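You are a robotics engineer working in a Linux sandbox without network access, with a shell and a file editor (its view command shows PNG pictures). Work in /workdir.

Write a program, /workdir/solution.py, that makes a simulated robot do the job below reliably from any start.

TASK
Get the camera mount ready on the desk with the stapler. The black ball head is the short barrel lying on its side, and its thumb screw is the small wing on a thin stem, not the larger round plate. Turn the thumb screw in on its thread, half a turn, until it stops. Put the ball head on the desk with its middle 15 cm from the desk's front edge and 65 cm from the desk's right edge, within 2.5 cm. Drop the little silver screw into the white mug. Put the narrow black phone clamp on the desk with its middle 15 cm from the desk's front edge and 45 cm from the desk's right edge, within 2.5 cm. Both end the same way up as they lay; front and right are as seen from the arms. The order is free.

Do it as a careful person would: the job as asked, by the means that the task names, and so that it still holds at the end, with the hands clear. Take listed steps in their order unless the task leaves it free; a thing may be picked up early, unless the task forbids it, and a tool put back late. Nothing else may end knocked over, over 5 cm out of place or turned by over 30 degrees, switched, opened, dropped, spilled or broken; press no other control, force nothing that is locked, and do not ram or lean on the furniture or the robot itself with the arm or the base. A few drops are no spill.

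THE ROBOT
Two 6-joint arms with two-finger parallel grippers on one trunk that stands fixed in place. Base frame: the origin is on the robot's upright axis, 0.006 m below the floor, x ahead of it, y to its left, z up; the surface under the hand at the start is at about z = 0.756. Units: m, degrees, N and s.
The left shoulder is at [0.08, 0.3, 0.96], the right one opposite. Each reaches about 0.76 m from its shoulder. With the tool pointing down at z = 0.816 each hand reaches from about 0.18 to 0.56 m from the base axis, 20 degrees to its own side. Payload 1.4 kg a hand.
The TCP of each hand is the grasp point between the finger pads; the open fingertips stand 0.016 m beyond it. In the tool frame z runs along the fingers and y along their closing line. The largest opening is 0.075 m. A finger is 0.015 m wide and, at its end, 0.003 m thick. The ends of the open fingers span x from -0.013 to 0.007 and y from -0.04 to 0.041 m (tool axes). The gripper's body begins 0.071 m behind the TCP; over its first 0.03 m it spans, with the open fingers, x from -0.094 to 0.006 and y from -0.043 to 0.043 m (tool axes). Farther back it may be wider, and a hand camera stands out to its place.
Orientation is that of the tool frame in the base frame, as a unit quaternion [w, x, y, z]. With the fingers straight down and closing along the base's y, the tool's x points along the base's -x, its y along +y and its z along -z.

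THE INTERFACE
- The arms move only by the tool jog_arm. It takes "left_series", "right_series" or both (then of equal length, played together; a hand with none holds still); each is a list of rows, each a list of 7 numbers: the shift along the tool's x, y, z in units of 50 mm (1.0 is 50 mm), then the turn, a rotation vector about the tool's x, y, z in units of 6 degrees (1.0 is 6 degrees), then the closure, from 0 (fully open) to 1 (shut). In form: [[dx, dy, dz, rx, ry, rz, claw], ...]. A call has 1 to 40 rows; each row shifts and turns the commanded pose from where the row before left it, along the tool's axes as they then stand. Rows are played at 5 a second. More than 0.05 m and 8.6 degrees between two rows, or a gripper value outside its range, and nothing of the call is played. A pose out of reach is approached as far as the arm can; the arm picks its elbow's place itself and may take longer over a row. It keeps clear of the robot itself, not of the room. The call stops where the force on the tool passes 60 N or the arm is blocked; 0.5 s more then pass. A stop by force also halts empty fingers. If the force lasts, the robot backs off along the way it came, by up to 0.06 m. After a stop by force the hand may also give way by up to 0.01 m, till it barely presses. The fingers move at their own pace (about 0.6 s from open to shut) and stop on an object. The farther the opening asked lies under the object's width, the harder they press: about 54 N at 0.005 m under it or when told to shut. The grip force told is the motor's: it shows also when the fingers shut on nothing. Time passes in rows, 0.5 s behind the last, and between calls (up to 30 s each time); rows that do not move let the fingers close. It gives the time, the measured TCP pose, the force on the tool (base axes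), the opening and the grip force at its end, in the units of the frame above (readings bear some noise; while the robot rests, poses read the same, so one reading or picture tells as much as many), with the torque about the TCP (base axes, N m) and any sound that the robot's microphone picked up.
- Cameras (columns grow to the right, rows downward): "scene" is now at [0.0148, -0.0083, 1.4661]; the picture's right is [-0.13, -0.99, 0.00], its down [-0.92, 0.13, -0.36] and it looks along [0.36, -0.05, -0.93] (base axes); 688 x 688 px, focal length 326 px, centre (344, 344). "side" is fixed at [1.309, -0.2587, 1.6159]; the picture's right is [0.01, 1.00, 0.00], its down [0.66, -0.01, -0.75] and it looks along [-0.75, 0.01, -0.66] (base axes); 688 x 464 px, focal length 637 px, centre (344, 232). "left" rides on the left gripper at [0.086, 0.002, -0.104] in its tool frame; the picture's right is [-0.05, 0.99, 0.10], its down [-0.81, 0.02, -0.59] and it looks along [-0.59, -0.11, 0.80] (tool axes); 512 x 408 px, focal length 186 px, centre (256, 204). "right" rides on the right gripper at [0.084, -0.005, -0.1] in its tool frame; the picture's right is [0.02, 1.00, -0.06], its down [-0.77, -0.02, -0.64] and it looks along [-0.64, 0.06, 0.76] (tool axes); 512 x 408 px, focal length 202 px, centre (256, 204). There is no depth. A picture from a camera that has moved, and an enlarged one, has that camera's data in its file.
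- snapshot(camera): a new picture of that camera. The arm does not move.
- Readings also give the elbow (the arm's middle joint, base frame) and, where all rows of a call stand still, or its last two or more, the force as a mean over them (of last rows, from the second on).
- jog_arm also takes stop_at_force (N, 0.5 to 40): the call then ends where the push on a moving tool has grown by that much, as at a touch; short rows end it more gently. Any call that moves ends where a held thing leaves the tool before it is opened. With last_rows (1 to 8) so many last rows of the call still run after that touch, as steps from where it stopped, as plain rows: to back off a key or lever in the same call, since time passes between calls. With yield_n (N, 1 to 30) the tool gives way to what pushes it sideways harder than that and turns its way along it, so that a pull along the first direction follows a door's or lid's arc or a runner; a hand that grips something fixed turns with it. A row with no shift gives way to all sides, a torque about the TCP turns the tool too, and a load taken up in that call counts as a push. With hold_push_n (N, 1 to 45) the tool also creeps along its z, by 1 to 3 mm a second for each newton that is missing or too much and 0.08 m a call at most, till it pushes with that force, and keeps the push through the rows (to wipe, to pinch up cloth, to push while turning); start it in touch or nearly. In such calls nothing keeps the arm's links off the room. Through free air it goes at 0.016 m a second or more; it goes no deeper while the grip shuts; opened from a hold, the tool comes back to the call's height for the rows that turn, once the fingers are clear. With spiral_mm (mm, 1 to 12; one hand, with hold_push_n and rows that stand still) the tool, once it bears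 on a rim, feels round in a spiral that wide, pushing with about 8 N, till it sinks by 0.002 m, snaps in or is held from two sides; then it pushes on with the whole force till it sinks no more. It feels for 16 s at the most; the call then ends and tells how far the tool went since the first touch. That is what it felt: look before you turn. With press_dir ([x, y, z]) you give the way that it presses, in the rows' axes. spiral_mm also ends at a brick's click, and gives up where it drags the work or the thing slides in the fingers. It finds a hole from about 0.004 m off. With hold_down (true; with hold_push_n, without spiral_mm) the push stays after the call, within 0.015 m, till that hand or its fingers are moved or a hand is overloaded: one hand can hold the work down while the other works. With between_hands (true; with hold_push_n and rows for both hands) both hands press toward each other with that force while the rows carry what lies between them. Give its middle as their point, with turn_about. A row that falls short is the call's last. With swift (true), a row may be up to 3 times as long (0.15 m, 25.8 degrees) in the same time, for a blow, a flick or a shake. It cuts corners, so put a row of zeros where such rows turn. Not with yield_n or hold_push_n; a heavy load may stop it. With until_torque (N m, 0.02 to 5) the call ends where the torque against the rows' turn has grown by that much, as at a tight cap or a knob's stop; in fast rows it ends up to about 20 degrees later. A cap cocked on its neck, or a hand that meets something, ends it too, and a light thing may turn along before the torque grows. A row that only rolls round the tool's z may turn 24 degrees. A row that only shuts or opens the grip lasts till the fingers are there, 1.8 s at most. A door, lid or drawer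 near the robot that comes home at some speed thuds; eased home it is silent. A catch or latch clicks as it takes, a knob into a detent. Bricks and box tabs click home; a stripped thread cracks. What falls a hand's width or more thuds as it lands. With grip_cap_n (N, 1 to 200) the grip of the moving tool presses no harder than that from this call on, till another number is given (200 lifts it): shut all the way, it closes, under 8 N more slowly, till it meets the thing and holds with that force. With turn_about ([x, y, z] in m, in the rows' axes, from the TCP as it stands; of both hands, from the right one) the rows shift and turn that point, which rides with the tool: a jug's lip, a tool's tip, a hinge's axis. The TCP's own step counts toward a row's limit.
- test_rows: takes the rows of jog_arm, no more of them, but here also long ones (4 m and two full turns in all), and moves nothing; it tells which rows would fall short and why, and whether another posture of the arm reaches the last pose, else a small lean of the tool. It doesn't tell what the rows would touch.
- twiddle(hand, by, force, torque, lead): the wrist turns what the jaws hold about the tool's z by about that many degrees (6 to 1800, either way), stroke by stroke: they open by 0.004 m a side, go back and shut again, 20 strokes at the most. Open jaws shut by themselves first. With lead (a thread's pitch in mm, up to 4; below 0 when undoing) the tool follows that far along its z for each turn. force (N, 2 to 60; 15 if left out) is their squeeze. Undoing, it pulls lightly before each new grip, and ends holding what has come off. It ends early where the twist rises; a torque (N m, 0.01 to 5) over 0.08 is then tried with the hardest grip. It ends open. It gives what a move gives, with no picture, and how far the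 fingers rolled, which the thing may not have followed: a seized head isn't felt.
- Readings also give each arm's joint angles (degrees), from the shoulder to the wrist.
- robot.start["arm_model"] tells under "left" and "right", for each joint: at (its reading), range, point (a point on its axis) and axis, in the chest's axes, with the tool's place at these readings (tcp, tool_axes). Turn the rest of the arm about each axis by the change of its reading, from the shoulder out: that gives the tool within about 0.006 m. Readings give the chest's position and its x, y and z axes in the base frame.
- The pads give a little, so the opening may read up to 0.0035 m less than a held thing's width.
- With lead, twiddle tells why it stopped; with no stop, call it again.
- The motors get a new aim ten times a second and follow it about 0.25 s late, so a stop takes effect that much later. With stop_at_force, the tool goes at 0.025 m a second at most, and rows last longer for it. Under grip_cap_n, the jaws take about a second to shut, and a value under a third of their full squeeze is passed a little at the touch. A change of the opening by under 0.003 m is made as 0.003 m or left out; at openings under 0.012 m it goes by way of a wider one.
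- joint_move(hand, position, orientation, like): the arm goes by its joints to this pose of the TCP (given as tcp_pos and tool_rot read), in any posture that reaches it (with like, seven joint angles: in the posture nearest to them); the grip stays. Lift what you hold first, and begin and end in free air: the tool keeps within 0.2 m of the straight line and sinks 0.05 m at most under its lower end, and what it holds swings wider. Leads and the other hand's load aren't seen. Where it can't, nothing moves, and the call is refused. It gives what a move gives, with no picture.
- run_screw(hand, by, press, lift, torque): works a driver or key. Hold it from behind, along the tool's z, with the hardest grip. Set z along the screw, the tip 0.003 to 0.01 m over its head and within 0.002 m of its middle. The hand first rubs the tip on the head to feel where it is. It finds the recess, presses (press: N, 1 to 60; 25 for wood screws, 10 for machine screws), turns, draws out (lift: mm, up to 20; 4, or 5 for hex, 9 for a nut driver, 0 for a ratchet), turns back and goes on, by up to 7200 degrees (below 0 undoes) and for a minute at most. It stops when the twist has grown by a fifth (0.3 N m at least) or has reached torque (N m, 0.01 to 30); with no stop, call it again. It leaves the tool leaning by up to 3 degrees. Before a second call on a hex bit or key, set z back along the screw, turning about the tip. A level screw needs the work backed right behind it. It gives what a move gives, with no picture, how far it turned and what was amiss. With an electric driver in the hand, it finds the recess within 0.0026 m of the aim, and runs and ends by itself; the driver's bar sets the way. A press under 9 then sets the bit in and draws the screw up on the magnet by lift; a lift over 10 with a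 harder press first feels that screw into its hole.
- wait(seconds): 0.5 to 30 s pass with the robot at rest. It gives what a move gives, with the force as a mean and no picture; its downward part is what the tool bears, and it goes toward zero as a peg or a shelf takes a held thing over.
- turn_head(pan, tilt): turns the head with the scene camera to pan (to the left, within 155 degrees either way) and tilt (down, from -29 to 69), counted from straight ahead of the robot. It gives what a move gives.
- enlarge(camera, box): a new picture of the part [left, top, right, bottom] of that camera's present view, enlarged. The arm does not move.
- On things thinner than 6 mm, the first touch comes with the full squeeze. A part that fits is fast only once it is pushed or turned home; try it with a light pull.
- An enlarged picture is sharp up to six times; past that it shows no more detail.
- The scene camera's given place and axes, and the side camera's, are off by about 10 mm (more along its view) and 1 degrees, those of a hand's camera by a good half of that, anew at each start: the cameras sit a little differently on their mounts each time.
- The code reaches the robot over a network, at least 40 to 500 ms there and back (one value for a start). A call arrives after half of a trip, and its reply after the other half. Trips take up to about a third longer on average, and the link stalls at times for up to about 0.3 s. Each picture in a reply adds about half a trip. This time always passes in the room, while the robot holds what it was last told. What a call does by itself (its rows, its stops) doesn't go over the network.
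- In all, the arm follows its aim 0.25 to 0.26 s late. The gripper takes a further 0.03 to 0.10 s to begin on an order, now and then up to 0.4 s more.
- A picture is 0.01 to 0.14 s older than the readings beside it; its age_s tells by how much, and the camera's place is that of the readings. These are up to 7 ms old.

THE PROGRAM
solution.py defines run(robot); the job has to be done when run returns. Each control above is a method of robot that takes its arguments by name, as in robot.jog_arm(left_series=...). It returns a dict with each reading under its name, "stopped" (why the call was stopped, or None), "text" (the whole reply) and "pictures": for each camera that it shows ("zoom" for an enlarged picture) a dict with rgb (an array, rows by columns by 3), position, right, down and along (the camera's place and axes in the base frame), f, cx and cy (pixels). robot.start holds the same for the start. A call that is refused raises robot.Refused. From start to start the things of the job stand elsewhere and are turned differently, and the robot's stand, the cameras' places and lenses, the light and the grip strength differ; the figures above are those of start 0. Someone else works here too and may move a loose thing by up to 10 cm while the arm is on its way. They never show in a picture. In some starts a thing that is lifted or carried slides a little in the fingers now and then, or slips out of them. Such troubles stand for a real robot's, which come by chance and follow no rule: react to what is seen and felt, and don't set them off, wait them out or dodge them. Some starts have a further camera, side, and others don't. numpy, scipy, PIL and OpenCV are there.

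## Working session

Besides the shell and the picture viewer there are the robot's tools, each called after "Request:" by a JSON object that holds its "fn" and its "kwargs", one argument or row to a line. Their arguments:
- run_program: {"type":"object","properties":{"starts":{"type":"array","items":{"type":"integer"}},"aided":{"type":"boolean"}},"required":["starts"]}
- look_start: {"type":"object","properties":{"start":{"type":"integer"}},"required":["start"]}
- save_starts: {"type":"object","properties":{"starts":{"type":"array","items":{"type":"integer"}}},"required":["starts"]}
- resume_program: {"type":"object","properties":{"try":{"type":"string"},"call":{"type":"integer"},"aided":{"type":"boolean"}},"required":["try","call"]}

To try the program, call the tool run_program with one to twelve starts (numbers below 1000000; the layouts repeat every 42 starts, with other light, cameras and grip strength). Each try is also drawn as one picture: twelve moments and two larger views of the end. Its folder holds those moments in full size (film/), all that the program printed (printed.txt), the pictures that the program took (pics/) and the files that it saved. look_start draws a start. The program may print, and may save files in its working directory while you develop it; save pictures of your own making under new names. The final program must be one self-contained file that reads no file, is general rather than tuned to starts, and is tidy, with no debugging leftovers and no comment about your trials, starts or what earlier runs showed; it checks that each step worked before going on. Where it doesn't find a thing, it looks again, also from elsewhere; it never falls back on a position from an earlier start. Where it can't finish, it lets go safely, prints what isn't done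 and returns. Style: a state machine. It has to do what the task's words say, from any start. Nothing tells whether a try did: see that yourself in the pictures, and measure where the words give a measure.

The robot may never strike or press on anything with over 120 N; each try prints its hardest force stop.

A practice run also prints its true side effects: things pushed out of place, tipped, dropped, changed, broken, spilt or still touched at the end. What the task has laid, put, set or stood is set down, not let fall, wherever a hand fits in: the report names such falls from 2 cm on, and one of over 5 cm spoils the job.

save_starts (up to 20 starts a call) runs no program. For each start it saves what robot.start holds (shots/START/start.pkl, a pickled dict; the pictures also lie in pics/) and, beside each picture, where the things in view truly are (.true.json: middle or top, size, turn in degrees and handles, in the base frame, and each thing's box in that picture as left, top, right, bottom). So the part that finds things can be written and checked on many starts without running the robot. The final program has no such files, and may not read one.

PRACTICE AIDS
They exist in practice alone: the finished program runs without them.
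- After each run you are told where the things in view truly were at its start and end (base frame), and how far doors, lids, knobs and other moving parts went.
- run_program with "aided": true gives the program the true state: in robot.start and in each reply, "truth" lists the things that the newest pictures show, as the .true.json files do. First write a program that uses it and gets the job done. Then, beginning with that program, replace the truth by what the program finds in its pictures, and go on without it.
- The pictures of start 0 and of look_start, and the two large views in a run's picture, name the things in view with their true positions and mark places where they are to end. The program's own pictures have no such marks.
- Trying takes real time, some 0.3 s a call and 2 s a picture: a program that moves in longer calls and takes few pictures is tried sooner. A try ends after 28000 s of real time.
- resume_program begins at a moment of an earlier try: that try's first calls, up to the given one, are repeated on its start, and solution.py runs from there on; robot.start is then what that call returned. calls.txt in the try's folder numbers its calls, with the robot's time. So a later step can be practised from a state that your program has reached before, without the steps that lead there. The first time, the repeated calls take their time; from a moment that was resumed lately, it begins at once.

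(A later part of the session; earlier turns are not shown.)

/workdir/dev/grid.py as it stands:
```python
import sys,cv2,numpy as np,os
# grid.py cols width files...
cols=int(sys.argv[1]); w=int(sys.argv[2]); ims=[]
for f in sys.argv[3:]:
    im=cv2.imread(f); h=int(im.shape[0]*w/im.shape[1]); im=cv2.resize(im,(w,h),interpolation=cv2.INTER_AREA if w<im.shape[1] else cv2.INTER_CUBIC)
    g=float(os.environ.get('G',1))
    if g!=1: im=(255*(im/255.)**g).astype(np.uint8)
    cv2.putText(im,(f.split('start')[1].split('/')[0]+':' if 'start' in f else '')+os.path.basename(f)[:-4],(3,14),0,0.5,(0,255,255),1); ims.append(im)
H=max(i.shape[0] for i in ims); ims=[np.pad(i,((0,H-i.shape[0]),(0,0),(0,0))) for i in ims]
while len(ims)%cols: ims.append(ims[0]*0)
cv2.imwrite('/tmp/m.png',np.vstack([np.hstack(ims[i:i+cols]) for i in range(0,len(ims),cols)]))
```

```bash
cd /workdir && cat src/70_planning.py src/80_job.py; cat build.sh; cat dev/wrap.py
```

```text
# --------------------------------------------------------------------------- what is known, and planning in it

GOALS = {"ball head": (0.15, 0.65), "clamp": (0.15, 0.45)}  # from the desk's front edge and from its right edge
HOVER = 0.045  # how far above a grasp the hand stops to look
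CARRY = 0.02  # how far above the desk things are carried
AMPLE = 0.025  # more room than this makes no plan better

Grasp = namedtuple("Grasp", "T opening width cost")  # T is the tool's pose in the thing's frame
Pick = namedtuple("Pick", "arm grasp way_out margin")


def pinch_pose(point, depth, turn, tilt):
    """The tool pose that has a point in the middle of the finger blades, which reach this deep below it."""
    corners = np.array([[0.006, -0.056], [0.006, 0.015], [0.005, TIP], [-0.0064, TIP], [-0.0274, -0.0116]])
    edge = np.vstack([np.linspace(a, b, 150) for a, b in zip(corners, corners[1:])])
    edge = np.insert(edge, 1, 0, axis=1) @ tool_rotation(0, tilt).T
    level = edge[:, 2].min() + depth
    across = edge[np.abs(edge[:, 2] - level) < 0.0004, 0]
    return pose(point - rot("z", turn) @ [(across.min() + across.max()) / 2, 0, level], tool_rotation(turn, tilt))


def grasps_of(thing):
    """The ways to take a thing from the desk."""
    if thing.name == "ball head":
        holds = [((x, 0, 0), 0.011, turn, 0.056, 0.0348, cost) for x, turn, cost in ((-0.021, 0, 0), (-0.024, 180, 4))]
    elif thing.name == "clamp":
        holds = [((x, 0, 0.015), 0.011, turn, 0.056, 0.0336, 0) for x in (-0.029, 0.029) for turn in (0, 180)]
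        holds += [((0, 0, 0.006), 0.0055, turn, 0.056, 0.0336, 3) for turn in (0, 180)]
        holds += [((x, y, 0.021), 0.008, turn, 0.032, 0.009, 3) for x in (-0.0325, 0.0325) for y in (-0.007, 0.007)
                  for turn in (90, 270)]
    else:
        holds = [((-0.001, 0, 0), 0.0045, turn, 0.032, 0.012, abs(wrap(turn - 90, 180)) / 45) for turn in range(0, 360, 15)]
    skews = (0,) if thing.name == "screw" else (0, -10, 10, -20, 20)
    return [Grasp(pinch_pose(np.array(point) * thing.scale, depth, turn + skew, tilt), opening + abs(skew) / 2500,
                  width * thing.scale, (cost + abs(skew) / 3 + abs(tilt - 18) / 10) / 1000)
            for point, depth, turn, opening, width, cost in holds for skew in skews for tilt in range(-22, 55, 5)]


def spheres_of(thing):
    """Spheres that cover a thing, in its own frame."""
    corners = np.vstack([part[::max(1, len(part) // 10)] for part in thing.shape])
    return np.c_[corners, np.full(len(corners), 0.001)]


class World:
    """The desk and the things on it, as last seen."""

    def __init__(self):
        self.desk, self.floor = None, SHOULDER_PLATE[0, 2]
        self.things, self.clutter = {}, []

    def goal(self, name):
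        return apply(self.desk.frame, (*GOALS[name], 0))

    def blocks(self, *without):
        """Everything to keep clear of, but for the things named."""
        blocks = [Block.around(SHOULDER_PLATE), Block((0, 0), 0, (0, 0), 2.0, 0.05)] + self.clutter
        if self.desk:
            divider = box((self.desk.depth - 0.01, 2.0), (0.1, self.desk.width - 0.1), (0.25,))
            blocks.append(Block.around(apply(self.desk.frame, divider)))
        return blocks + [block for thing in self.things.values() if thing.name not in without for block in thing.blocks()]

    # looking

    def plan_of(self, view, beyond=0.0):
        """The desk top in a view, with the things that are known hidden."""
        plan = view.from_above(self.desk.frame, (0, self.desk.depth - 0.012 + beyond), (0.01, self.desk.width - 0.01), 0.002)
        return plan.hide([part for thing in self.things.values() for part in thing.parts], 2 if beyond else 5)

    def close_up(self, eye, middle, half):
        view = eye.view(cube(middle, half))
        return view.hide([part for thing in self.things.values() for part in thing.parts], 3)

    def search(self, eye, view, names):
        """Finds the things named in a view from this eye, and confirms each in an enlarged picture."""
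        if "mug" in names:
            guess = spot_mug(self.plan_of(view, 0.12), self.floor)
            mug, quality = recognise_mug(self.close_up(eye, guess.at + 0.07 * UP, 0.07), guess)
            if quality > 0.6:
                self.things["mug"] = mug
        for name in (name for name in GOALS if name in names):
            plan = self.plan_of(view, 0.04)
            dark = cv2.morphologyEx(dark_mask(plan, 41).astype(np.uint8), cv2.MORPH_CLOSE, disc(5))
            guesses = [recognise_dark(plan, name, points.mean(0)) for points in patches(plan, dark, self.floor, 4e-4)[:5]]
            for guess, _ in sorted(guesses, key=lambda entry: -entry[1])[:2]:
                at = np.r_[guess.at[:2], self.floor]
                thing, quality = recognise_dark(self.close_up(eye, at, 0.06), name, at)
                if quality > 0.5:
                    self.things[name] = thing
                    break
        if "screw" in names:
            for at in spot_specks(self.plan_of(view), self.floor, 5):
                screw, quality = recognise_screw(self.close_up(eye, at, 0.02), at)
                if quality > 0.4:
                    self.things["screw"] = screw
                    break

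    # clearance

    def margins(self, arm, poses, opening, blocks, tips_down=False, close=()):
        """For each tool pose, the least room to the arm's limits, the desk, the blocks and those it has to come close to."""
        margin = arm.slack(poses)
        able = margin > -0.005
        if able.any():
            blade, body = (carried(poses[able], spheres) for spheres in hand_spheres(opening, arm.camera))
            rooms = [margin[able], room_around(blade, blocks, -1.0 if tips_down else self.floor),
                     room_around(body, [*blocks, *close], self.floor - 0.005), 3 * room_around(blade, close)]
            margin[able] = np.minimum.reduce(rooms)
        return margin

    def access(self, arm, poses, opening, blocks, close=(), rise=HOVER):
        """The room at tool poses on the desk and on the better way out of each: straight up, or back along the fingers."""
        back = -poses[:, :3, 2] / np.maximum(-poses[:, 2, 2:3], 0.7)
        back[:, 2] = 1
        ways = rise * np.array([np.broadcast_to(UP, back.shape), back])
        rooms = np.array([np.minimum(*(self.margins(arm, shifted(poses, share * way), opening, blocks, True, close)
                                       for share in (0.4, 1.0))) for way in ways])
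        best, rows = np.minimum(rooms, AMPLE).argmax(0), np.arange(len(poses))
        return np.minimum(rooms[best, rows], self.margins(arm, poses, opening, blocks, True, close)), ways[best, rows]

    def route(self, arm, goal, blocks, load=None):
        """Polar knots of a clear way to a pose: high for an empty hand, low and level with a load (spheres)."""
        ends = np.array([arm.linkage.polar(arm.pose), arm.linkage.polar(goal)])
        spread = np.array([15, 0.07, 0.04, 25, 10 if load is None else 0, 0])
        share = np.linspace(0, 1, 11)[:, None]
        cruise, random = self.floor + 0.16, np.random.default_rng(0)

        def judge(knots):
            polar = (knots[:, :-1, None] + share * np.diff(knots, axis=1)[:, :, None]).reshape(len(knots), -1, 6)
            poses = arm.linkage.from_polar(polar)
            room = self.margins(arm, poses, max(arm.width, arm.opening), blocks, load is not None)
            if load is not None:
                spheres = carried(poses, load)
                room = np.minimum(room, np.minimum(room_around(spheres, blocks), 2.5 * room_around(spheres, [], self.floor)))
            room, places = room.reshape(len(knots), -1), poses[:, :3, 3].reshape(len(knots), -1, 3)
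            from_ends = np.linalg.norm(places[:, :, None] - places[:, None, [0, -1]], axis=-1)
            wanted = np.minimum((room[:, None, [0, -1]] + 0.25 * from_ends).min(2), 0.035)
            steps = np.linalg.norm(np.diff(places, axis=1), axis=-1)
            level = np.linalg.norm(np.diff(places[..., :2], axis=1), axis=-1)
            off_height = cruise - places[:, 1:, 2] if load is None else places[:, 1:, 2] - ends[:, 2].min()
            cost = (steps + 30 * level * off_height.clip(0)).sum(1) + np.abs(np.diff(knots[..., 3:], axis=1)).sum((1, 2)) / 800
            lack = (wanted - room).clip(0)
            return cost + 60 * lack.max(1) + 60 * lack.mean(1), (room - np.minimum(wanted - 0.006, 0.008)).min(1)

        best = ends[[0, 0, 0, 1, 1]]
        best[2] = ends.mean(0)
        options = np.array([best] * 12)
        options[:, 1:4, 2] = np.maximum(best[1:4, 2], np.tile([0, cruise, cruise + 0.05], 4)[:, None])
        options[:, 1:4, 1] = np.minimum(best[1:4, 1], np.repeat([1, 0.52, 0.44, 0.36], 3)[:, None])
        for scale in np.geomspace(1.3, 0.1, 14):
            cost, spare = judge(options)
            best, clear = options[cost.argmin()], spare[cost.argmin()] >= 0
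            options = np.array([best] * 40)
            options[1:, 1:4] += scale * spread * random.normal(size=(39, 3, 6)) * (random.random((39, 3, 6)) < 0.3)
        if not clear:
            raise Trouble(f"there is no clear way for the {arm.name} hand")
        return best

    # choosing

    def picks(self, thing, arms, grasps):
        """The best ways for these arms to take a thing."""
        poses = thing.pose @ np.array([grasp.T for grasp in grasps])
        openings = np.array([grasp.opening for grasp in grasps])
        close = thing.blocks()[3:] if thing.name == "ball head" else ()
        found = []
        for arm in arms:
            own = []
            for opening in np.unique(openings):
                chosen = np.flatnonzero(openings == opening)
                rooms, ways = self.access(arm, poses[chosen], opening, self.blocks(thing.name), close)
                own += [Pick(arm, grasps[k], way, room) for k, way, room in zip(chosen, ways, rooms) if room > 0.002]
            found += sorted(own, key=lambda pick: pick.grasp.cost - min(pick.margin, AMPLE))[:40]
        return found

    def free_spots(self, *without):
        """Points of the desk between the arms, the roomiest first."""
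        spots = box(np.arange(0.36, 0.49, 0.04), np.arange(-0.2, 0.17, 0.06), (self.floor,))
        room = np.min([block.beside(spots) for block in self.blocks(*without)], 0)
        room = np.minimum(room, 1.5 * apply(inverse(self.desk.frame), spots)[:, 0])
        return spots[np.argsort(0.2 * np.linalg.norm(spots[:, :2] - (0.38, -0.05), axis=1) - room.clip(0, 0.19))]

    def placing(self, arm, thing, grasp, spots):
        """The best of the spots to set a held thing down on, and how turned: (merit, the thing there, the way out)."""
        options = [(spot, turn) for spot in spots for turn in range(0, 360, 15)]
        frames = np.array([pose((*spot[:2], thing.at[2]), rot("z", turn)) for spot, turn in options])
        blocks = self.blocks(thing.name)
        rooms, ways = self.access(arm, frames @ grasp.T, grasp.opening, blocks)
        rooms = np.minimum(rooms, room_around(carried(frames, spheres_of(thing)), blocks))
        askew = np.array([abs(wrap(turn - heading(spot - arm.rig.right.linkage.base))) for spot, turn in options])
        merit = np.minimum(rooms - 0.008, AMPLE) - askew / 30000
        k = merit.argmax()
        return merit[k], thing.put(*options[k]), ways[k]

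    def transfer(self, thing, arms, goal):
        """A pick and a spot for moving a thing to the goal or, failing that, to where it is easier to take."""
        picks, options = self.picks(thing, arms, grasps_of(thing)), []
        for spots, detour in (([] if goal is None else [goal], 0.0), (self.free_spots(thing.name)[:2], 0.012)):
            for pick in picks if len(spots) else ():
                merit, there, _ = self.placing(pick.arm, thing, pick.grasp, spots)
                if merit > 0:
                    options.append((merit / 2 + min(pick.margin, AMPLE) - pick.grasp.cost - detour, pick, there.at))
        if not options:
            raise Trouble(f"the {thing.name} cannot be reached")
        return max(options, key=lambda option: option[0])[1:]

    def drop(self, arm):
        """The best pose for letting the screw go into the mug: (merit, pose, the way out)."""
        mug = self.things["mug"]
        top, out = self.floor + MUG_HEIGHT * mug.scale, unit((mug.at - arm.linkage.base) * [1, 1, 0])
        wall = [Block(at, 0, (0, 0), top, 0.003) for at in lathe(2, mug.at, [(0, MUG_RADIUS * mug.scale - 0.002)], 20)]
        options = [(depth, ahead, turn, tilt) for depth in (0.028, 0.016, 0.004) for ahead in (0, 0.006)
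                   for turn in range(-90, 91, 30) for tilt in range(8, 70, 5)]
        poses = np.array([pinch_pose(np.r_[mug.at[:2], top - depth] + ahead * out, 0.0045, heading(out) + turn, tilt)
                          for depth, ahead, turn, tilt in options])
        rooms, ways = self.access(arm, poses, 0.02, self.blocks("mug", "screw"), wall, 0.07)
        depth, _, turn, tilt = np.array(options).T
        merit = np.minimum(rooms, AMPLE) + (depth - 0.028) / 6 - np.abs(turn) / 50000 - np.abs(tilt - 18) / 30000
        k = merit.argmax()
        return merit[k], poses[k], ways[k]

    def presentations(self, twister):
        """Poses of the ball head in the air with its thumb screw raised toward the twister, and the twister's room."""
        frames = np.array([pose(spot + 0.062 * UP, rot("z", turn) @ rot("x", roll))
                           for spot in self.free_spots("ball head")[:14] for turn in range(-60, 31, 10) for roll in (42, 52)])
        blocks = self.blocks("ball head")
        stroke = [wing_pinch(0, HOVER)] + [wing_pinch(angle) for angle in range(0, 201, 40)]
        rooms = [self.margins(twister, frames @ T, 0.03, blocks) for T in stroke]
        return frames, np.min(rooms + [room_around(carried(frames, spheres_of(self.things["ball head"])), blocks)], 0)

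    def presenting(self, holder, grasp, presentations):
        """The best of the presentations for this hold on the ball head: (merit, pose of the ball head)."""
        frames, rooms = presentations
        rooms = np.minimum(rooms, self.margins(holder, frames @ grasp.T, grasp.width, self.blocks("ball head")))
        merit = np.minimum(rooms - 0.008, AMPLE) + rooms / 20
        return merit.max(), frames[merit.argmax()]


def wing_pinch(angle, standoff=0.0, scale=1.0):
    """The tool's pose in the ball head's frame when it pinches the wing, turned in by this angle."""
    along_screw = np.array([[0, -1, 0], [0, 0, -1], [1, 0, 0]])
    return pose(WING * scale + (0, TIP - 0.0035 + standoff, 0), along_screw @ rot("z", angle))


# --------------------------------------------------------------------------- the job

Hold = namedtuple("Hold", "arm thing grasp")
CHORES = {"screw": "the little screw is not in the mug",
          "thumb screw": "the thumb screw is not turned in to its stop",
          "ball head": "the ball head is not in its place",
          "clamp": "the phone clamp is not in its place"}
< truncated lines 252-351 >
...):
            if arm.settle(shifted(inside, share * way_out), 0.0025) > 0.008:
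                raise Trouble("the fingers did not get into the mug")
        self.check_hold()
        arm.grip(arm.width + 0.009)
        self.hold = None
        self.done.add("screw")
        arm.move(shifted(inside, way_out))
        self.park(arm)
        return self.choose

    def find_mug_again(self):
        arm = self.hold.arm
        self.tries["mug"] += 1
        arm.move(shifted(arm.pose, -0.02 * arm.pose[:3, 2]))
        self.travel(arm, arm.linkage.from_polar([30 * arm.side, 0.32, self.world.floor + 0.16, 0, 10, 0])[0])
        self.survey(("mug", "ball head", "clamp"))
        if "mug" not in self.world.things or self.tries["mug"] > TRIES:
            raise Trouble("the mug cannot be made out")
        return self.drop_screw

    def take_ball_head(self):
        """The holder takes the ball head by the rear of its barrel, which leaves the thumb screw free."""
        world, thing = self.world, self.world.things["ball head"]
        grasps = [grasp for grasp in grasps_of(thing) if grasp.T[1, 1] > 0.98 and grasp.T[0, 2] > 0.1]
        presentations = world.presentations(self.twister)
        options = [(min(world.presenting(self.holder, pick.grasp, presentations)[0], pick.margin) - pick.grasp.cost, pick)
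                   for pick in world.picks(thing, [self.holder], grasps)]
        merit, pick = max(options, key=lambda option: option[0], default=(-1, None))
        if merit < (0.008 if self.tries["thumb screw"] < 3 else 0.0):
            return self.take_across(thing, None)
        self.take(thing, pick)
        return self.present

    def present(self):
        """Raises the thumb screw toward the other hand."""
        _, frame = self.world.presenting(self.holder, self.hold.grasp, self.world.presentations(self.twister))
        self.carry(frame @ self.hold.grasp.T)
        self.holder.settle(frame @ self.hold.grasp.T, 0.004)
        return self.turn_thumb_screw

    def turn_thumb_screw(self):
        arm, thing = self.twister, self.hold.thing
        frame = self.holder.pose @ inverse(self.hold.grasp.T)
        holder = moved(self.holder.pose, hand_parts(self.holder.width))
        beside = [Block.around(part) for part in holder + moved(frame, thing.shape)]
        arm.opening = 0.045
        self.travel(arm, frame @ wing_pinch(0, HOVER, thing.scale), beside)
        for standoff in (HOVER, 0.014):
            arm.settle(frame @ wing_pinch(0, standoff, thing.scale), 0.003)
            view = arm.view(cube(frame[:3, 3], 0.04))
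            view.hide(holder, 0.004 * view.pixels_per_metre(frame[:3, 3]))
            arm.sight_outline(view, moved(frame, thing.shape), 1, 0.3 * np.median(view.grey))
        arm.grip(0.016)
        arm.settle(frame @ wing_pinch(0, 0.011, thing.scale))
        arm.settle(frame @ wing_pinch(0, 0, thing.scale))
        arm.grip(0)
        for angle in [30] * 5 + [10] * 2 + [3] * 9:
            arm.play(line(arm.aim, arm.aim @ pose(rotation=rot("z", angle)), turn=5))
        arm.play(line(arm.aim, arm.reading))
        arm.grip(0.014)
        arm.move(arm.pose @ pose((0, 0, -HOVER)))
        self.done.add("thumb screw")
        self.park(arm, beside)
        self.spot = self.world.goal("ball head")
        return self.set_down

    def set_down(self):
        """Carries what is held to its spot, or to a free one, lowers it till it rests and lets it go."""
        arm, thing, grasp = self.hold
        for spots in ([self.spot], self.world.free_spots(thing.name)[:6]):
            merit, there, way_out = self.world.placing(arm, thing, grasp, spots)
            if merit > 0:
                break
        self.carry(shifted(there.pose @ grasp.T, CARRY * UP))
        arm.settle(shifted(there.pose @ grasp.T, 0.01 * UP), 0.002, 3)
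        self.let_go(way_out)
        self.park(arm)
        return self.choose

    def recover(self):
        """Sets down what is still held, and takes the hands away for a new look."""
        if self.hold and self.hold.arm.width > 0.002:
            self.tries["set down"] += 1
            if self.tries["set down"] % 3:
                self.spot = self.world.free_spots(self.hold.thing.name)[0]
                return self.set_down
            self.let_go(HOVER * UP)
        self.hold = None
        for arm in (self.twister, self.holder):
            self.park(arm)
        return self.choose if self.ready else self.prepare

    def finish(self):
        for chore, complaint in CHORES.items():
            if chore not in self.done:
                print(f"Not done: {complaint}.")

    # steps that the states share

    def locate_desk(self, height):
        desk = find_desk(self.head.view(), height)
        if desk is None:
            raise Trouble("the desk cannot be made out")
        self.world.desk, self.world.floor = desk, height

    def survey(self, names):
        world, view = self.world, self.head.view()
        world.things = {}
        world.search(self.head, view, names)
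        world.clutter = find_clutter(world.plan_of(view), world.floor)

    def feel_desk(self, arm):
        """Touches a bare spot of the desk with shut fingers; gives the height of their tips."""
        world = self.world
        poses = np.array([pose(spot + TIP * UP, tool_rotation(heading(spot - arm.linkage.base)))
                          for spot in world.free_spots()])
        rooms, _ = world.access(arm, poses, FULL_OPENING, world.blocks())
        self.travel(arm, shifted(poses[np.minimum(rooms, 0.04).argmax()], 0.07 * UP))
        arm.opening = 0
        arm.touch_down(0.15, 0.012)
        height = apply(arm.pose, (0, 0, TIP))[2]
        arm.move(shifted(arm.pose, 0.025 * UP))
        arm.calibrate_camera()
        return height

    def travel(self, arm, goal, beside=()):
        held = [self.hold.thing.name] if self.hold else []
        arm.follow(self.world.route(arm, goal, [*self.world.blocks(*held), *beside]), 0.03)

    def park(self, arm, beside=()):
        parked = arm.linkage.from_polar([88 * arm.side, 0.29, 1.0, 0, 15, 0])[0]
        if gap(arm.pose, parked)[0] > 0.04:
            self.travel(arm, parked, beside)

    def take_across(self, thing, goal):
        pick, self.spot = self.world.transfer(thing, self.rig.arms, goal)
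        self.take(thing, pick)
        return self.set_down

    def take(self, thing, pick):
        """Goes to a thing, looks at it twice on the way down, grips it and lifts it clear of the desk."""
        arm, grasp, target = pick.arm, pick.grasp, thing.pose @ pick.grasp.T
        arm.opening = FULL_OPENING if pick.margin > 0.02 else grasp.opening
        self.travel(arm, shifted(target, pick.way_out))
        arm.sight(thing)
        arm.settle(shifted(target, (0.3 if thing.name == "screw" else 0.6) * pick.way_out), 0.002)
        arm.sight(thing)
        arm.grip(grasp.opening)
        arm.settle(shifted(target, (0.15 if thing.name == "screw" else 0.4) * pick.way_out), 0.002)
        if arm.settle(target) > 0.005:
            arm.move(shifted(target, pick.way_out))
            raise Trouble(f"the fingers did not get around the {thing.name}")
        width = arm.grip(0)
        if abs(width - grasp.width) > 0.0065:
            arm.grip(grasp.opening)
            arm.move(shifted(target, pick.way_out))
            raise Trouble(f"the fingers did not close on the {thing.name}")
        self.hold = Hold(arm, thing, grasp._replace(width=width))
        arm.settle(shifted(arm.pose, pick.way_out * CARRY / HOVER), 0.004, 2)
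        self.check_hold()

    def check_hold(self):
        arm, thing, grasp = self.hold
        if arm.width < 0.4 * grasp.width:
            raise Trouble(f"the {thing.name} slipped out of the fingers")

    def carry(self, goal):
        arm, thing, grasp = self.hold
        load = spheres_of(thing)
        load[:, :3] = apply(inverse(grasp.T), load[:, :3])
        arm.follow(self.world.route(arm, goal, self.world.blocks(thing.name), load), 0.018)
        self.check_hold()

    def let_go(self, way_out):
        arm, thing, grasp = self.hold
        arm.touch_down(arm.pose[2, 3] - self.world.floor + 0.01)
        frame = arm.pose @ inverse(grasp.T)
        self.world.things[thing.name] = thing.put(frame[:3, 3], heading(frame[:3, 0]))
        arm.grip(arm.width + 0.018)
        self.hold = None
        arm.settle(shifted(arm.pose, way_out), 0.01, 1)


def run(robot):
    Job(robot).run()
#!/bin/bash
cd /workdir; cat src/*.py > solution.py; [ "$1" = final ] || cat dev/wrap.py >> solution.py; python -m py_compile solution.py && wc -l solution.py


# ======================= development tracing (not part of the final file)
import os, time, pickle, functools
_S = {"rig": None, "n": 0, "truth": {}, "calls": 0, "t0": time.time(), "last": {}}
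os.makedirs("fits", exist_ok=True); _F = open("trace.txt", "w", buffering=1)
def _log(*a): print(f"{_S['calls']:3d} {_S['rig'].readings['time_s'] if _S['rig'] else 0:6.1f}", *a, file=_F)
def _v(x, k=1000, d=1): return "[" + " ".join(f"{v*k:.{d}f}" for v in np.ravel(x)) + "]"
def _six(x): return _v(x[:3]) + _v(x[3:], 57.3)
def _wrap(owner, name, after, before=None):
    f = owner[name] if isinstance(owner, dict) else getattr(owner, name)
    @functools.wraps(f)
    def g(*a, **k):
        t = time.process_time(); b = before(*a, **k) if before else None
        try: r = f(*a, **k)
        except Trouble as e:
            if not hasattr(e, "seen"): e.seen = 1; _log("TROUBLE", name, e)
            raise
        _S["dt"] = time.process_time() - t; _S["b"] = b
        if after: after(r, *a, **k)
        return r
    if isinstance(owner, dict): owner[name] = g
    else: setattr(owner, name, g)
def _draw(view, parts, tag):
    im = cv2.cvtColor((255 * (np.clip(view.grey * (6 if np.median(view.grey) < 8 else 1), 0, 255) / 255) ** .7).astype(np.uint8), cv2.COLOR_GRAY2BGR)
    im[view.hidden, 0] = im[view.hidden, 0] // 2 + 60
    c = [view.project(p) for p in parts]; i, j, sh, n = outline(c, 3.0); f = np.vstack(c); P = np.round(f[i] + sh[:, None] * (f[j] - f[i])).astype(int)
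    P = P[((P >= 0) & (P < view.size)).all(1)]; im[P[:, 1], P[:, 0]] = (0, 255, 0)
    if len(P) and view.size[0] > 600:
        u = P.mean(0).astype(int); im = np.pad(im, ((204, 204), (256, 256), (0, 0)))[u[1]:u[1] + 408, u[0]:u[0] + 512].copy()
    cv2.imwrite(f"fits/{_S['calls']:03d}_{tag}.jpg", im, [1, 92])
def _call(r, rig, control, **k):
    _S["rig"] = rig; _S["calls"] += 1
    if r.get("stopped"): _log("STOPPED", r["stopped"])
    for l in r["text"].split("\n"):
        if "out of reach" in l or "sound" in l.lower() or "hear" in l.lower() or "itself" in l: _log("TEXT", l[:200])
    t = r.get("truth") or []
    for x in (t["things"] if isinstance(t, dict) else t):
        if "centre" not in x: continue
        o = _S["last"].get(x["name"]); _S["truth"][x["name"]] = x
        if "now" in x:
            if o and abs(o["now"] - x["now"]) > (2 if x["moves"] == "turns" else .002): _log("      ~", x["name"], x["now"])
            elif o: continue
        elif o and (np.linalg.norm(np.subtract(o["centre"], x["centre"])) > .0035 or abs(wrap(o["yaw"] - x["yaw"])) > 4 or abs(o["tilt"] - x["tilt"]) > 3):
            _log("      ~", x["name"], x["centre"], x["yaw"], x["tilt"])
        elif o: continue
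        _S["last"][x["name"]] = x
_wrap(Rig, "call", _call)
def _dark(r, view, name, at):
    if view.size[0] == view.size[1] or view.size[0] == 512: _log("  dark", name, _v(r[0].at, d=0), f"turn {r[0].turn:.0f} s{r[0].scale:.3f} bend {r[0].bend:.0f} q{r[1]:.2f}"); _draw(view, r[0].parts, name[:4])
_G = globals()
_wrap(_G, "recognise_dark", _dark)
_wrap(_G, "recognise_mug", lambda r, view, g: (_log("  mug", _v(r[0].at, d=0), f"turn {r[0].turn:.0f} s{r[0].scale:.3f} q{r[1]:.2f}"), _draw(view, r[0].parts, "mug")))
_wrap(_G, "match_glitter", lambda r, view, shapes, reach: (_log(f"  glitter q{r[0].max():.2f} turn {r[0].argmax()*360//len(shapes)}", _v(np.vstack(shapes[0]).mean(0), d=0)),
      _draw(view, [p + view.T[:3, :2] @ r[1][r[0].argmax()] / view.pixels_per_metre(p[0]) for p in shapes[r[0].argmax()]], "screw")))
def _fit(r, view, build, *a, **k): _S["fit"] = (view, build(r.values), r)
_wrap(_G, "fit_outline", _fit)
def _adopt(arm, bias, doubt, good):
    f = _S.pop("fit", None)
    if f and f[0].size[0] == 512: _draw(f[0], f[1], "sight")
    _log("  sight", arm.name, _six(bias), "+-", _six(np.sqrt(np.diag(doubt))), f"q{f[2].quality:.2f}" if f else "", good)
_wrap(Arm, "adopt", None, _adopt)
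_wrap(Arm, "view", lambda *a, **k: _S.pop("fit", None))
_wrap(Arm, "calibrate_camera", lambda r, arm: (_log("  mount", _six(_S["fit"][2].values), f"q{_S['fit'][2].quality:.2f}"), _draw(*_S["fit"][:2], "fingers")))
_wrap(_G, "find_desk", lambda r, v, h: _log("  desk", r and (_v(r.frame[:3, 3], d=0), round(heading(r.frame[:3, 0]), 1), _v([r.depth, r.width], d=0))))
_wrap(Arm, "settle", lambda r, arm, goal, *a, **k: _log("  settle", arm.name, f"n{_S['calls']-_S['b']}", _six(twist(goal, arm.pose)), "lead", _v(twist(arm.reading, arm.aim)[:3], d=0), "F", _v(arm.read("wrist_force"), 1, 0)), lambda *a, **k: _S["calls"])
_wrap(Arm, "touch_down", lambda r, arm, *a, **k: _log("  touch", arm.name, f"n{_S['calls']-_S['b']}", _v(arm.pose[:3, 3])), lambda *a, **k: _S["calls"])
_wrap(Arm, "grip", lambda r, arm, o, **k: _log("  grip", arm.name, f"{o*1000:.0f} -> {r*1000:.1f}", arm.read("finger_force")))
def _play(r, arm, aims, **k):
    if _S.get("state", "").startswith("turn_") and arm.opening == 0:
        z = arm.reading[:3, 2]; tq = arm.read("torque") + np.cross(-arm.reading[:3, :3] @ arm.linkage.wrist_in_tool, arm.read("wrist_force"))
        _log("  roll", arm.read("joint angles")[-1], "lead", _six(np.r_[arm.reading[:3, :3].T @ twist(arm.reading, arm.aim)[:3], turn_between(arm.reading, arm.aim)]), f"T {arm.read('torque') @ z:.2f} {tq @ z:.2f} F", _v(arm.read("wrist_force"), 1, 0), f"w{arm.width*1000:.1f} h{arm.rig.right.width*1000:.1f}", _S["truth"].get("ball head thumb screw", {}).get("now"))
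_wrap(Arm, "play", _play)
_wrap(World, "route", lambda r, w, arm, *a, **k: _log("  route", arm.name, " ".join(_v(x * [1, 1000, 1000, 1, 1, 1], 1, 0) for x in r), f"{_S['dt']:.1f}s"))
_wrap(Job, "take", None, lambda job, thing, pick: _log("  take", thing.name, pick.arm.name, f"margin {pick.margin*1000:.0f} cost {pick.grasp.cost*1000:.1f}", _v(pick.grasp.T[:3, 3], d=0), _v(Rotation.from_matrix(pick.grasp.T[:3, :3] @ DOWN).as_euler("ZYX"), 57.3, 0)))
def _state(n):
    def f(job): _S["state"] = n; _S["job"] = job; _log("==", n, f"cpu {time.process_time():.0f} real {time.time()-_S['t0']:.0f}", sorted(job.done) if n in ("finish", "choose") else "")
    return f
_src = open(__file__).read() if "__file__" in globals() and os.path.exists(__file__) else open("/workdir/solution.py").read()
import re
for _n in re.findall(r"def (\w+)\(self\):", _src[_src.index("    # states"):_src.index("    # steps that")]): _wrap(Job, _n, None, _state(_n))
```

```bash
cd /workdir && sed -n 1,112p src/80_job.py; cat dev/lib.py | head -60
```

```text
# --------------------------------------------------------------------------- the job

Hold = namedtuple("Hold", "arm thing grasp")
CHORES = {"screw": "the little screw is not in the mug",
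          "thumb screw": "the thumb screw is not turned in to its stop",
          "ball head": "the ball head is not in its place",
          "clamp": "the phone clamp is not in its place"}
TRIES = 6
WELL_PLACED = 0.01


class Job:
    """The state machine. Each state is a method that does one step, checks it and returns the next state."""

    def __init__(self, robot):
        self.rig, self.world = Rig(robot), World()
        self.head = Head(self.rig)
        self.holder, self.twister = self.rig.right, self.rig.left
        self.done, self.tries = set(), Counter()
        self.ready = False
        self.chore = self.hold = self.spot = None
        self.turned = 0.0

    def run(self):
        state = self.prepare
        while state:
            try:
                state = state()
            except Trouble as trouble:
                print(f"{state.__name__}: {trouble}")
                self.tries["trouble"] += 1
                state = self.recover if self.tries["trouble"] < 25 else self.finish

    # states

    def prepare(self):
        """Clears the view, finds the desk, feels its height and measures the cameras' mounts."""
        world = self.world
        self.tries["prepare"] += 1
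        if self.tries["prepare"] > 3:
            return self.finish
        for arm in self.rig.arms:
            self.park(arm)
        self.head.calibrate((62, 67, 58)[self.tries["prepare"] - 1])
        self.locate_desk(SHOULDER_PLATE[0, 2] - 0.1)
        self.survey(("mug", "ball head", "clamp", "screw"))
        heights = []
        for arm in self.rig.arms:
            heights.append(self.feel_desk(arm))
            self.park(arm)
        if np.ptp(heights) > 0.025:
            raise Trouble("the hands disagree about the desk's height")
        for arm, height in zip(self.rig.arms, heights):
            arm.bias[2] += np.mean(heights) - height
        self.locate_desk(np.mean(heights))
        self.ready = True
        return self.choose

    def choose(self):
        """Looks at the desk with the hands clear, and picks the next chore."""
        self.survey({"mug", "ball head", "clamp", "screw"} - (self.done & {"screw"}))
        things = self.world.things
        for name in GOALS:
            self.done.discard(name)
            allowed = WELL_PLACED if self.tries[name] < TRIES else 2 * WELL_PLACED
            if name in things and np.linalg.norm((things[name].at - self.world.goal(name))[:2]) < allowed:
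                self.done.add(name)
        waiting = [chore for chore in CHORES if chore not in self.done and self.tries[chore] < TRIES]
        if "thumb screw" in waiting and "ball head" in waiting:
            waiting.remove("ball head")
        if not waiting:
            return self.finish
        self.chore = min(waiting, key=lambda chore: self.tries[chore] // 3)
        self.tries[self.chore] += 1
        needed = {"screw": {"screw", "mug"}, "thumb screw": {"ball head"}}.get(self.chore, {self.chore})
        if needed - set(things):
            self.tries[self.chore] += 2
            raise Trouble(f"the {' and the '.join(sorted(needed - set(things)))} cannot be found")
        return {"screw": self.take_screw, "thumb screw": self.take_ball_head}.get(self.chore, self.take_to_goal)

    def take_to_goal(self):
        return self.take_across(self.world.things[self.chore], self.world.goal(self.chore))

    def take_screw(self):
        screw = self.world.things["screw"]
        drops = {arm: self.world.drop(arm)[0] for arm in self.rig.arms}
        able = [arm for arm in drops if drops[arm] > 0]
        if not able:
            raise Trouble("the mug cannot be reached")
        picks = self.world.picks(screw, able, grasps_of(screw))
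        if not picks:
            return self.take_across(screw, None)
        self.take(screw, max(picks, key=lambda pick: min(pick.margin, AMPLE) + drops[pick.arm] - pick.grasp.cost))
        return self.drop_screw

    def drop_screw(self):
        """Carries the screw to the mug, makes sure of the mug and lets the screw go inside its rim."""
        arm = self.hold.arm
        merit, inside, way_out = self.world.drop(arm)
        if merit <= 0:
            raise Trouble("the mug cannot be reached")
        self.carry(shifted(inside, way_out))
        try:
            arm.sight(self.world.things["mug"])
        except Trouble:
            return self.find_mug_again
        for share in (0.6, 0.3, 0.0):
            if arm.settle(shifted(inside, share * way_out), 0.0025) > 0.008:
                raise Trouble("the fingers did not get into the mug")
        self.check_hold()
        arm.grip(arm.width + 0.009)
        self.hold = None
import glob,pickle,json,os,sys,time
for _f in sorted(glob.glob('/workdir/src/*.py')): exec(compile(open(_f).read(),_f,'exec'))
np.set_printoptions(precision=4,suppress=True,linewidth=170)
def shot(s): return pickle.load(open(f'/workdir/shots/{s}/start.pkl','rb'))
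def truth(s):
    d={}
    for k in (s%42+42,s%42):
      for f in glob.glob(f'/workdir/shots/{k}/pics/*.true.json'):
        for t in json.load(open(f))['things']: d[t['name']]=t
    return d
def draw(view,parts,im=None,col=(0,255,0),k=1,g=0.7):
    if im is None: im=cv2.resize(cv2.cvtColor((255*(np.clip(view.grey,0,255)/255.)**g).astype(np.uint8),cv2.COLOR_GRAY2BGR),None,fx=k,fy=k,interpolation=cv2.INTER_CUBIC)
    if not len(parts): return im
    c=[(view.project(p)+.5)*k-.5 for p in parts]; i,j,sh,n=outline(c,3.0); f=np.vstack(c); P=f[i]+sh[:,None]*(f[j]-f[i])
    for p in np.round(P).astype(int):
        if 0<=p[0]<im.shape[1] and 0<=p[1]<im.shape[0]: im[p[1],p[0]]=col
    return im
def grid(ims,cols,out='/tmp/m.png'):
    H=max(i.shape[0] for i in ims); W=max(i.shape[1] for i in ims)
    ims=[np.pad(i,((0,H-i.shape[0]),(0,W-i.shape[1]),(0,0))) for i in ims]
    while len(ims)%cols: ims.append(ims[0]*0)
    cv2.imwrite(out,np.vstack([np.hstack(ims[i:i+cols]) for i in range(0,len(ims),cols)]))
def label(im,t): cv2.putText(im,str(t),(3,14),0,0.5,(0,255,255),1); return im
```

```bash
cd /workdir && awk '/== take_ball_head/,/== choose/' runs/011_start0/trace.txt | cut -c1-190 | head -110; ls runs/011_start0/fits | tr '\n' ' '
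```

```text
 69  115.5 == take_ball_head cpu 19 real 119 
 69  115.5   take ball head right margin 29 cost 1.0 [-26 0 5] [0 -28 0]
 69  115.5   route right [-88 288 1001 -0 16 0] [-68 225 996 -7 15 0] [26 259 953 -19 23 0] [55 490 918 -20 27 0] [55 491 825 -38 28 0] 0.5s
 71  128.6   sight right [-7.0 9.0 1.9][2.0 -3.2 -0.6] +- [0.5 0.5 0.7][0.5 0.6 0.3] q0.91 True
 76  133.5   settle right n5 [1.2 0.7 -0.4][0.2 -0.1 -0.0] lead [2 3 9] F [-1 -2 -2]
 77  133.5   sight right [-7.8 9.7 1.6][2.1 -3.1 -0.5] +- [0.4 0.3 0.4][0.4 0.4 0.2] q0.92 True
 78  135.1   grip right 56 -> 55.9 0.1
 79  136.5   settle right n1 [-0.3 0.7 1.8][0.1 -0.2 0.1] lead [-1 -1 -6] F [0 0 2]
 85  142.4   settle right n6 [-0.2 0.6 0.9][0.1 -0.2 0.1] lead [-3 -3 -6] F [-1 -1 1]
 86  144.1   grip right 0 -> 34.0 54.0
 87  145.7       ~ camera ball head [0.362, 0.103, 0.779] -73.0 2
 87  145.7   settle right n1 [-4.6 -6.6 -12.6][-1.9 1.4 0.0] lead [5 8 17] F [2 4 -3]
 87  145.7 == present cpu 20 real 142 
 87  145.7   route right [55 483 788 -38 26 -2] [55 483 788 -38 26 -2] [50 454 806 -61 23 22] [42 425 825 -82 20 46] [42 425 823 -82 20 46] 0.7s
 88  150.9       ~ camera ball head [0.395, -0.028, 0.815] -110.0 39
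 89  152.1       ~ camera ball head [0.401, -0.026, 0.824] -110.0 41
 89  152.1   settle right n1 [-0.2 -1.6 -3.4][-0.3 0.4 -0.4] lead [7 5 15] F [2 2 -3]
 89  152.1 == turn_thumb_screw cpu 20 real 150 
 89  152.1   route left [88 288 1000 -0 15 0] [74 229 975 10 12 0] [26 221 954 101 -14 0] [-33 417 927 103 -46 0] [-36 449 874 106 -48 0] 0.6s
 91  161.1   settle left n1 [0.1 0.1 -0.9][-0.1 -0.0 0.3] lead [0 -3 -2] F [-4 1 -0]
 92  161.1   sight left [-0.8 6.7 -5.6][0.6 -1.6 0.9] +- [0.5 0.5 2.0][0.5 0.9 0.6] q0.88 True
 93  163.1   settle left n1 [2.2 -0.8 -0.7][-0.1 -0.2 -0.2] lead [-0 -3 -1] F [-8 2 2]
 94  163.1   sight left [-0.7 6.6 -5.7][0.3 -1.6 0.9] +- [0.3 0.3 1.3][0.5 0.7 0.5] q0.89 True
 95  164.5   grip left 16 -> 15.9 0.0
 99  167.8   settle left n4 [-0.7 -0.1 -0.2][0.1 -0.0 0.0] lead [3 -2 8] F [1 0 -2]
101  170.0   settle left n2 [-0.4 0.1 -0.8][0.1 0.3 0.1] lead [-3 -1 -5] F [2 1 0]
102  171.2   roll 89.3 lead [-1.8 3.2 4.9][-1.0 0.3 -0.8] T -0.01 0.00 F [-0 0 2] w4.1 h34.0 -0.0
102  171.2   grip left 0 -> 4.1 54.0
103  173.0       ~ ball head thumb screw 29.2
103  173.0   roll 60.4 lead [0.1 4.0 5.0][-0.7 0.8 -0.4] T -0.00 0.29 F [-9 2 2] w4.1 h34.0 29.2
104  175.0       ~ ball head thumb screw 59.3
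104  175.0   roll 32.6 lead [1.6 3.9 4.1][-0.3 1.1 -0.5] T -0.06 -0.05 F [-2 0 1] w4.1 h34.0 59.3
105  176.9       ~ camera ball head [0.398, -0.028, 0.82] -111.0 40
105  176.9       ~ ball head thumb screw 88.7
105  176.9   roll 5.5 lead [2.0 1.7 1.1][-0.5 0.5 0.4] T -0.00 -0.04 F [-2 0 1] w4.1 h34.0 88.7
106  178.9       ~ ball head thumb screw 118.2
106  178.9   roll -21.9 lead [2.5 0.1 -1.0][-0.8 0.8 0.6] T -0.06 -0.10 F [0 -2 1] w4.1 h34.0 118.2
107  180.9       ~ ball head thumb screw 147.9
107  180.9   roll -49.5 lead [2.9 -1.4 -0.8][-0.2 1.0 0.7] T -0.10 0.28 F [10 -3 -0] w3.9 h34.0 147.9
108  182.1       ~ ball head thumb screw 158.3
108  182.1   roll -59.3 lead [2.4 -1.8 -1.0][-0.0 0.8 0.3] T -0.14 0.23 F [8 -3 -0] w3.9 h34.0 158.3
109  183.3       ~ ball head thumb screw 168.1
109  183.3   roll -68.8 lead [1.5 -2.6 -0.4][0.2 0.9 0.5] T -0.08 0.26 F [7 -3 -1] w3.9 h34.0 168.1
110  184.1       ~ ball head thumb screw 170.6
110  184.1   roll -71.4 lead [2.1 -2.6 -0.8][0.0 0.8 0.9] T -0.14 0.14 F [6 -2 -0] w3.9 h34.0 170.6
111  185.0       ~ ball head thumb screw 174.3
111  185.0   roll -74.5 lead [1.9 -2.4 -0.9][0.3 0.9 0.2] T -0.12 0.29 F [9 -4 -0] w3.9 h34.0 174.3
112  185.8       ~ ball head thumb screw 176.8
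112  185.8   roll -77.3 lead [1.4 -3.0 -0.7][0.3 0.7 0.7] T -0.06 0.18 F [5 -2 0] w3.9 h34.0 176.8
113  186.5       ~ ball head thumb screw 180.0
113  186.5   roll -80.5 lead [1.2 -3.3 -0.5][0.2 0.7 0.4] T -0.06 0.21 F [6 -3 -0] w3.9 h34.0 180.0
114  187.3   roll -82.2 lead [1.3 -3.3 -0.3][0.4 0.7 1.6] T -0.39 -0.10 F [6 -3 -1] w4.1 h34.0 180.0
115  188.2   roll -84.1 lead [2.2 -2.8 -0.4][0.6 0.8 2.3] T -0.66 -0.13 F [11 -4 0] w4.1 h34.0 180.0
116  189.0   roll -87.3 lead [2.6 -3.0 0.4][0.7 0.9 2.1] T -0.56 -0.23 F [6 -5 1] w4.4 h34.0 180.0
117  189.9       ~ camera ball head [0.398, -0.031, 0.822] -111.0 40
117  189.9   roll -90.8 lead [3.5 -4.1 0.0][0.9 1.1 1.6] T -0.49 -0.03 F [9 -4 0] w4.4 h34.0 180.0
118  190.7   roll -94.0 lead [4.1 -4.3 -0.3][0.7 1.2 1.6] T -0.43 -0.23 F [4 -2 2] w4.1 h34.0 180.0
119  191.4   roll -92.9 lead [0.3 -0.2 -0.1][0.2 -0.0 0.8] T -0.23 0.04 F [6 -2 1] w4.1 h34.0 180.0
120  193.3   grip left 14 -> 14.0 0.2
121  194.7       ~ camera ball head [0.398, -0.027, 0.826] -111.0 42
121  194.7   route left [-36 447 863 -92 49 13] [-35 433 913 -74 49 13] [-8 236 956 -67 46 7] [47 195 979 -2 22 0] [88 290 1000 0 15 0] 0.7s
123  206.1 == set_down cpu 22 real 227 
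123  206.1   route right [42 423 819 -82 20 45] [42 423 818 -82 20 45] [45 400 810 -41 24 22] [48 356 800 10 28 0] [48 347 800 12 28 0] 0.7s
124  212.7       ~ camera ball head [0.31, -0.031, 0.791] -31.0 10
125  213.8       ~ camera ball head [0.311, -0.029, 0.787] -31.0 11
127  215.6   settle right n3 [-1.2 -1.3 -2.3][-0.4 0.2 0.1] lead [4 7 7] F [1 0 -3]
128  216.4       ~ camera ball head [0.313, -0.025, 0.788] -30.0 12
130  218.0       ~ camera ball head [0.314, -0.024, 0.783] -30.0 12
131  218.8       ~ camera ball head [0.314, -0.024, 0.779] -30.0 12
132  219.6       ~ camera ball head [0.317, -0.021, 0.78] -30.0 13
133  220.3       ~ camera ball head [0.32, -0.018, 0.78] -30.0 14
134  221.1   touch right n7 [302.4 -36.1 778.7]
135  222.3       ~ camera ball head [0.324, -0.016, 0.773] -33.0 0
135  222.3   grip right 52 -> 52.0 0.0
136  224.7   settle right n1 [-0.1 -0.4 -2.6][-0.1 0.1 0.1] lead [-0 2 5] F [0 1 -2]
136  224.7   route right [47 358 821 13 30 -1] [47 349 917 13 31 -1] [1 170 943 3 20 -0] [-81 253 989 0 18 0] [-88 290 1000 0 15 0] 0.5s
137  232.4 == choose cpu 23 real 256 ['screw', 'thumb screw']
007_mug.jpg 008_ball.jpg 009_clam.jpg 010_screw.jpg 024_fingers.jpg 039_fingers.jpg 043_mug.jpg 044_ball.jpg 045_clam.jpg 046_screw.jpg 048_screw.jpg 051_screw.jpg 059_sight.jpg 067_mug.jpg 068_ball.jpg 069_clam.jpg 071_sight.jpg 077_sight.jpg 092_sight.jpg 094_sight.jpg 139_mug.jpg 140_ball.jpg 141_clam.jpg 143_sight.jpg 146_sight.jpg 172_mug.jpg 173_ball.jpg 174_clam.jpg 176_sight.jpg 179_sight.jpg 202_mug.jpg 203_ball.jpg 204_clam.jpg 206_sight.jpg 208_sight.jpg 228_mug.jpg 229_ball.jpg 230_clam.jpg 232_sight.jpg 238_sight.jpg 260_mug.jpg 261_ball.jpg 262_clam.jpg 
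```

```bash
cd /workdir && python dev/grid.py 3 512 runs/011_start0/fits/{024_fingers,051_screw,059_sight,077_sight,092_sight,094_sight}.jpg; awk '/== take_to_goal/{n++} n>=3' runs/011_start0/trace.txt | cut -c1-150 | grep -v route | head -70
```

```text
204  329.1 == take_to_goal cpu 45 real 373 
204  329.1   take ball head right margin 28 cost 1.0 [-26 0 5] [0 -28 0]
206  344.0   sight right [-3.7 9.8 3.4][2.1 -3.2 0.2] +- [0.4 0.5 0.5][0.5 0.3 0.3] q0.94 True
207  345.6   settle right n1 [-0.0 -0.8 -1.5][0.1 -0.3 0.1] lead [-4 1 -3] F [0 -0 2]
208  345.6   sight right [-2.8 9.5 3.6][2.1 -3.2 0.1] +- [0.3 0.4 0.4][0.5 0.3 0.2] q0.91 True
209  346.9   grip right 56 -> 55.9 0.0
212  349.7   settle right n3 [-0.7 -1.3 -1.1][-0.3 0.2 0.3] lead [-2 3 4] F [-3 -2 -1]
214  352.1   settle right n2 [-0.2 -0.0 -1.0][-0.0 0.0 0.1] lead [-2 3 2] F [2 0 -1]
215  353.3   grip right 0 -> 34.0 54.2
216  354.6       ~ camera ball head [0.311, -0.022, 0.774] -30.0 1
217  355.4   settle right n2 [-1.0 -1.2 -0.8][-0.2 0.3 -0.3] lead [3 7 8] F [2 0 -2]
217  355.4 == set_down cpu 47 real 391 
218  357.6       ~ camera ball head [0.304, -0.031, 0.774] -30.0 0
219  358.8       ~ camera ball head [0.309, -0.026, 0.773] -30.0 0
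221  360.6   settle right n3 [3.3 2.1 3.8][0.6 -0.8 0.1] lead [-14 -7 -15] F [-1 -3 10]
222  361.4       ~ camera ball head [0.312, -0.022, 0.773] -30.0 1
223  362.2       ~ camera ball head [0.309, -0.025, 0.773] -30.0 0
223  362.2   touch right n2 [298.2 -41.2 794.3]
224  363.4   grip right 50 -> 49.9 0.1
225  365.6   settle right n1 [-4.0 -3.5 -3.7][-0.7 1.0 -0.2] lead [-1 5 6] F [0 -1 -3]
226  372.9 == choose cpu 49 real 408 ['screw', 'thumb screw']
228  372.9   mug [465 -319 757] turn 280 s0.973 q0.95
229  372.9   dark ball head [308 -25 774] turn 61 s0.985 bend 0 q0.66
230  372.9   dark clamp [583 -175 757] turn 47 s0.997 bend 0 q0.89
230  372.9 == take_to_goal cpu 54 real 420 
230  372.9   take clamp right margin 29 cost 3.0 [-32 12 30] [-90 -18 0]
232  386.4   sight right [0.0 1.1 1.2][0.0 -3.8 -0.6] +- [0.9 1.8 1.0][1.0 0.9 0.9] q0.88 True
237  391.5   settle right n5 [-0.1 -0.2 -0.1][0.1 0.2 -0.1] lead [2 2 7] F [-6 -2 -2]
238  391.5   sight right [0.4 2.6 0.7][-0.1 -3.8 -0.6] +- [0.7 1.2 0.7][0.8 0.7 0.8] q0.91 True
239  393.1   grip right 32 -> 32.4 0.0
240  394.6   settle right n1 [1.0 -1.3 0.4][-0.4 0.0 -0.4] lead [-2 -1 -5] F [-9 -2 1]
242  396.8   settle right n2 [-0.1 -0.2 0.3][-0.0 0.0 0.3] lead [-2 1 -4] F [3 1 0]
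243  398.4   grip right 0 -> 8.7 54.0
244  399.9       ~ phone clamp [0.584, -0.169, 0.783] 137.0 1
245  400.9   settle right n2 [-1.9 -0.3 -2.7][-0.3 0.6 -0.1] lead [3 5 10] F [6 1 -1]
245  400.9 == set_down cpu 56 real 441 
246  406.0       ~ phone clamp [0.322, -0.218, 0.789] 105.0 1
247  407.2       ~ phone clamp [0.315, -0.22, 0.777] 105.0 1
248  408.4       ~ phone clamp [0.32, -0.216, 0.779] 105.0 0
249  409.4   settle right n3 [0.5 -2.4 0.3][-0.1 0.2 -0.3] lead [-0 1 2] F [1 -0 -0]
251  411.0       ~ phone clamp [0.321, -0.218, 0.776] 105.0 0
252  411.7       ~ phone clamp [0.321, -0.218, 0.772] 105.0 0
255  414.1   touch right n6 [276.9 -220.3 786.5]
256  415.3   grip right 26 -> 26.7 0.0
257  417.7   settle right n1 [0.4 0.1 -1.3][-0.0 0.2 -0.0] lead [1 2 3] F [-0 0 -2]
258  423.3 == choose cpu 57 real 469 ['ball head', 'screw', 'thumb screw']
260  423.3   mug [465 -319 757] turn 280 s0.974 q0.95
261  423.3   dark ball head [308 -25 774] turn 61 s0.985 bend 0 q0.65
262  423.3   dark clamp [312 -221 757] turn 15 s0.996 bend 0 q0.88
262  423.3 == finish cpu 62 real 480 ['ball head', 'clamp', 'screw', 'thumb screw']
```

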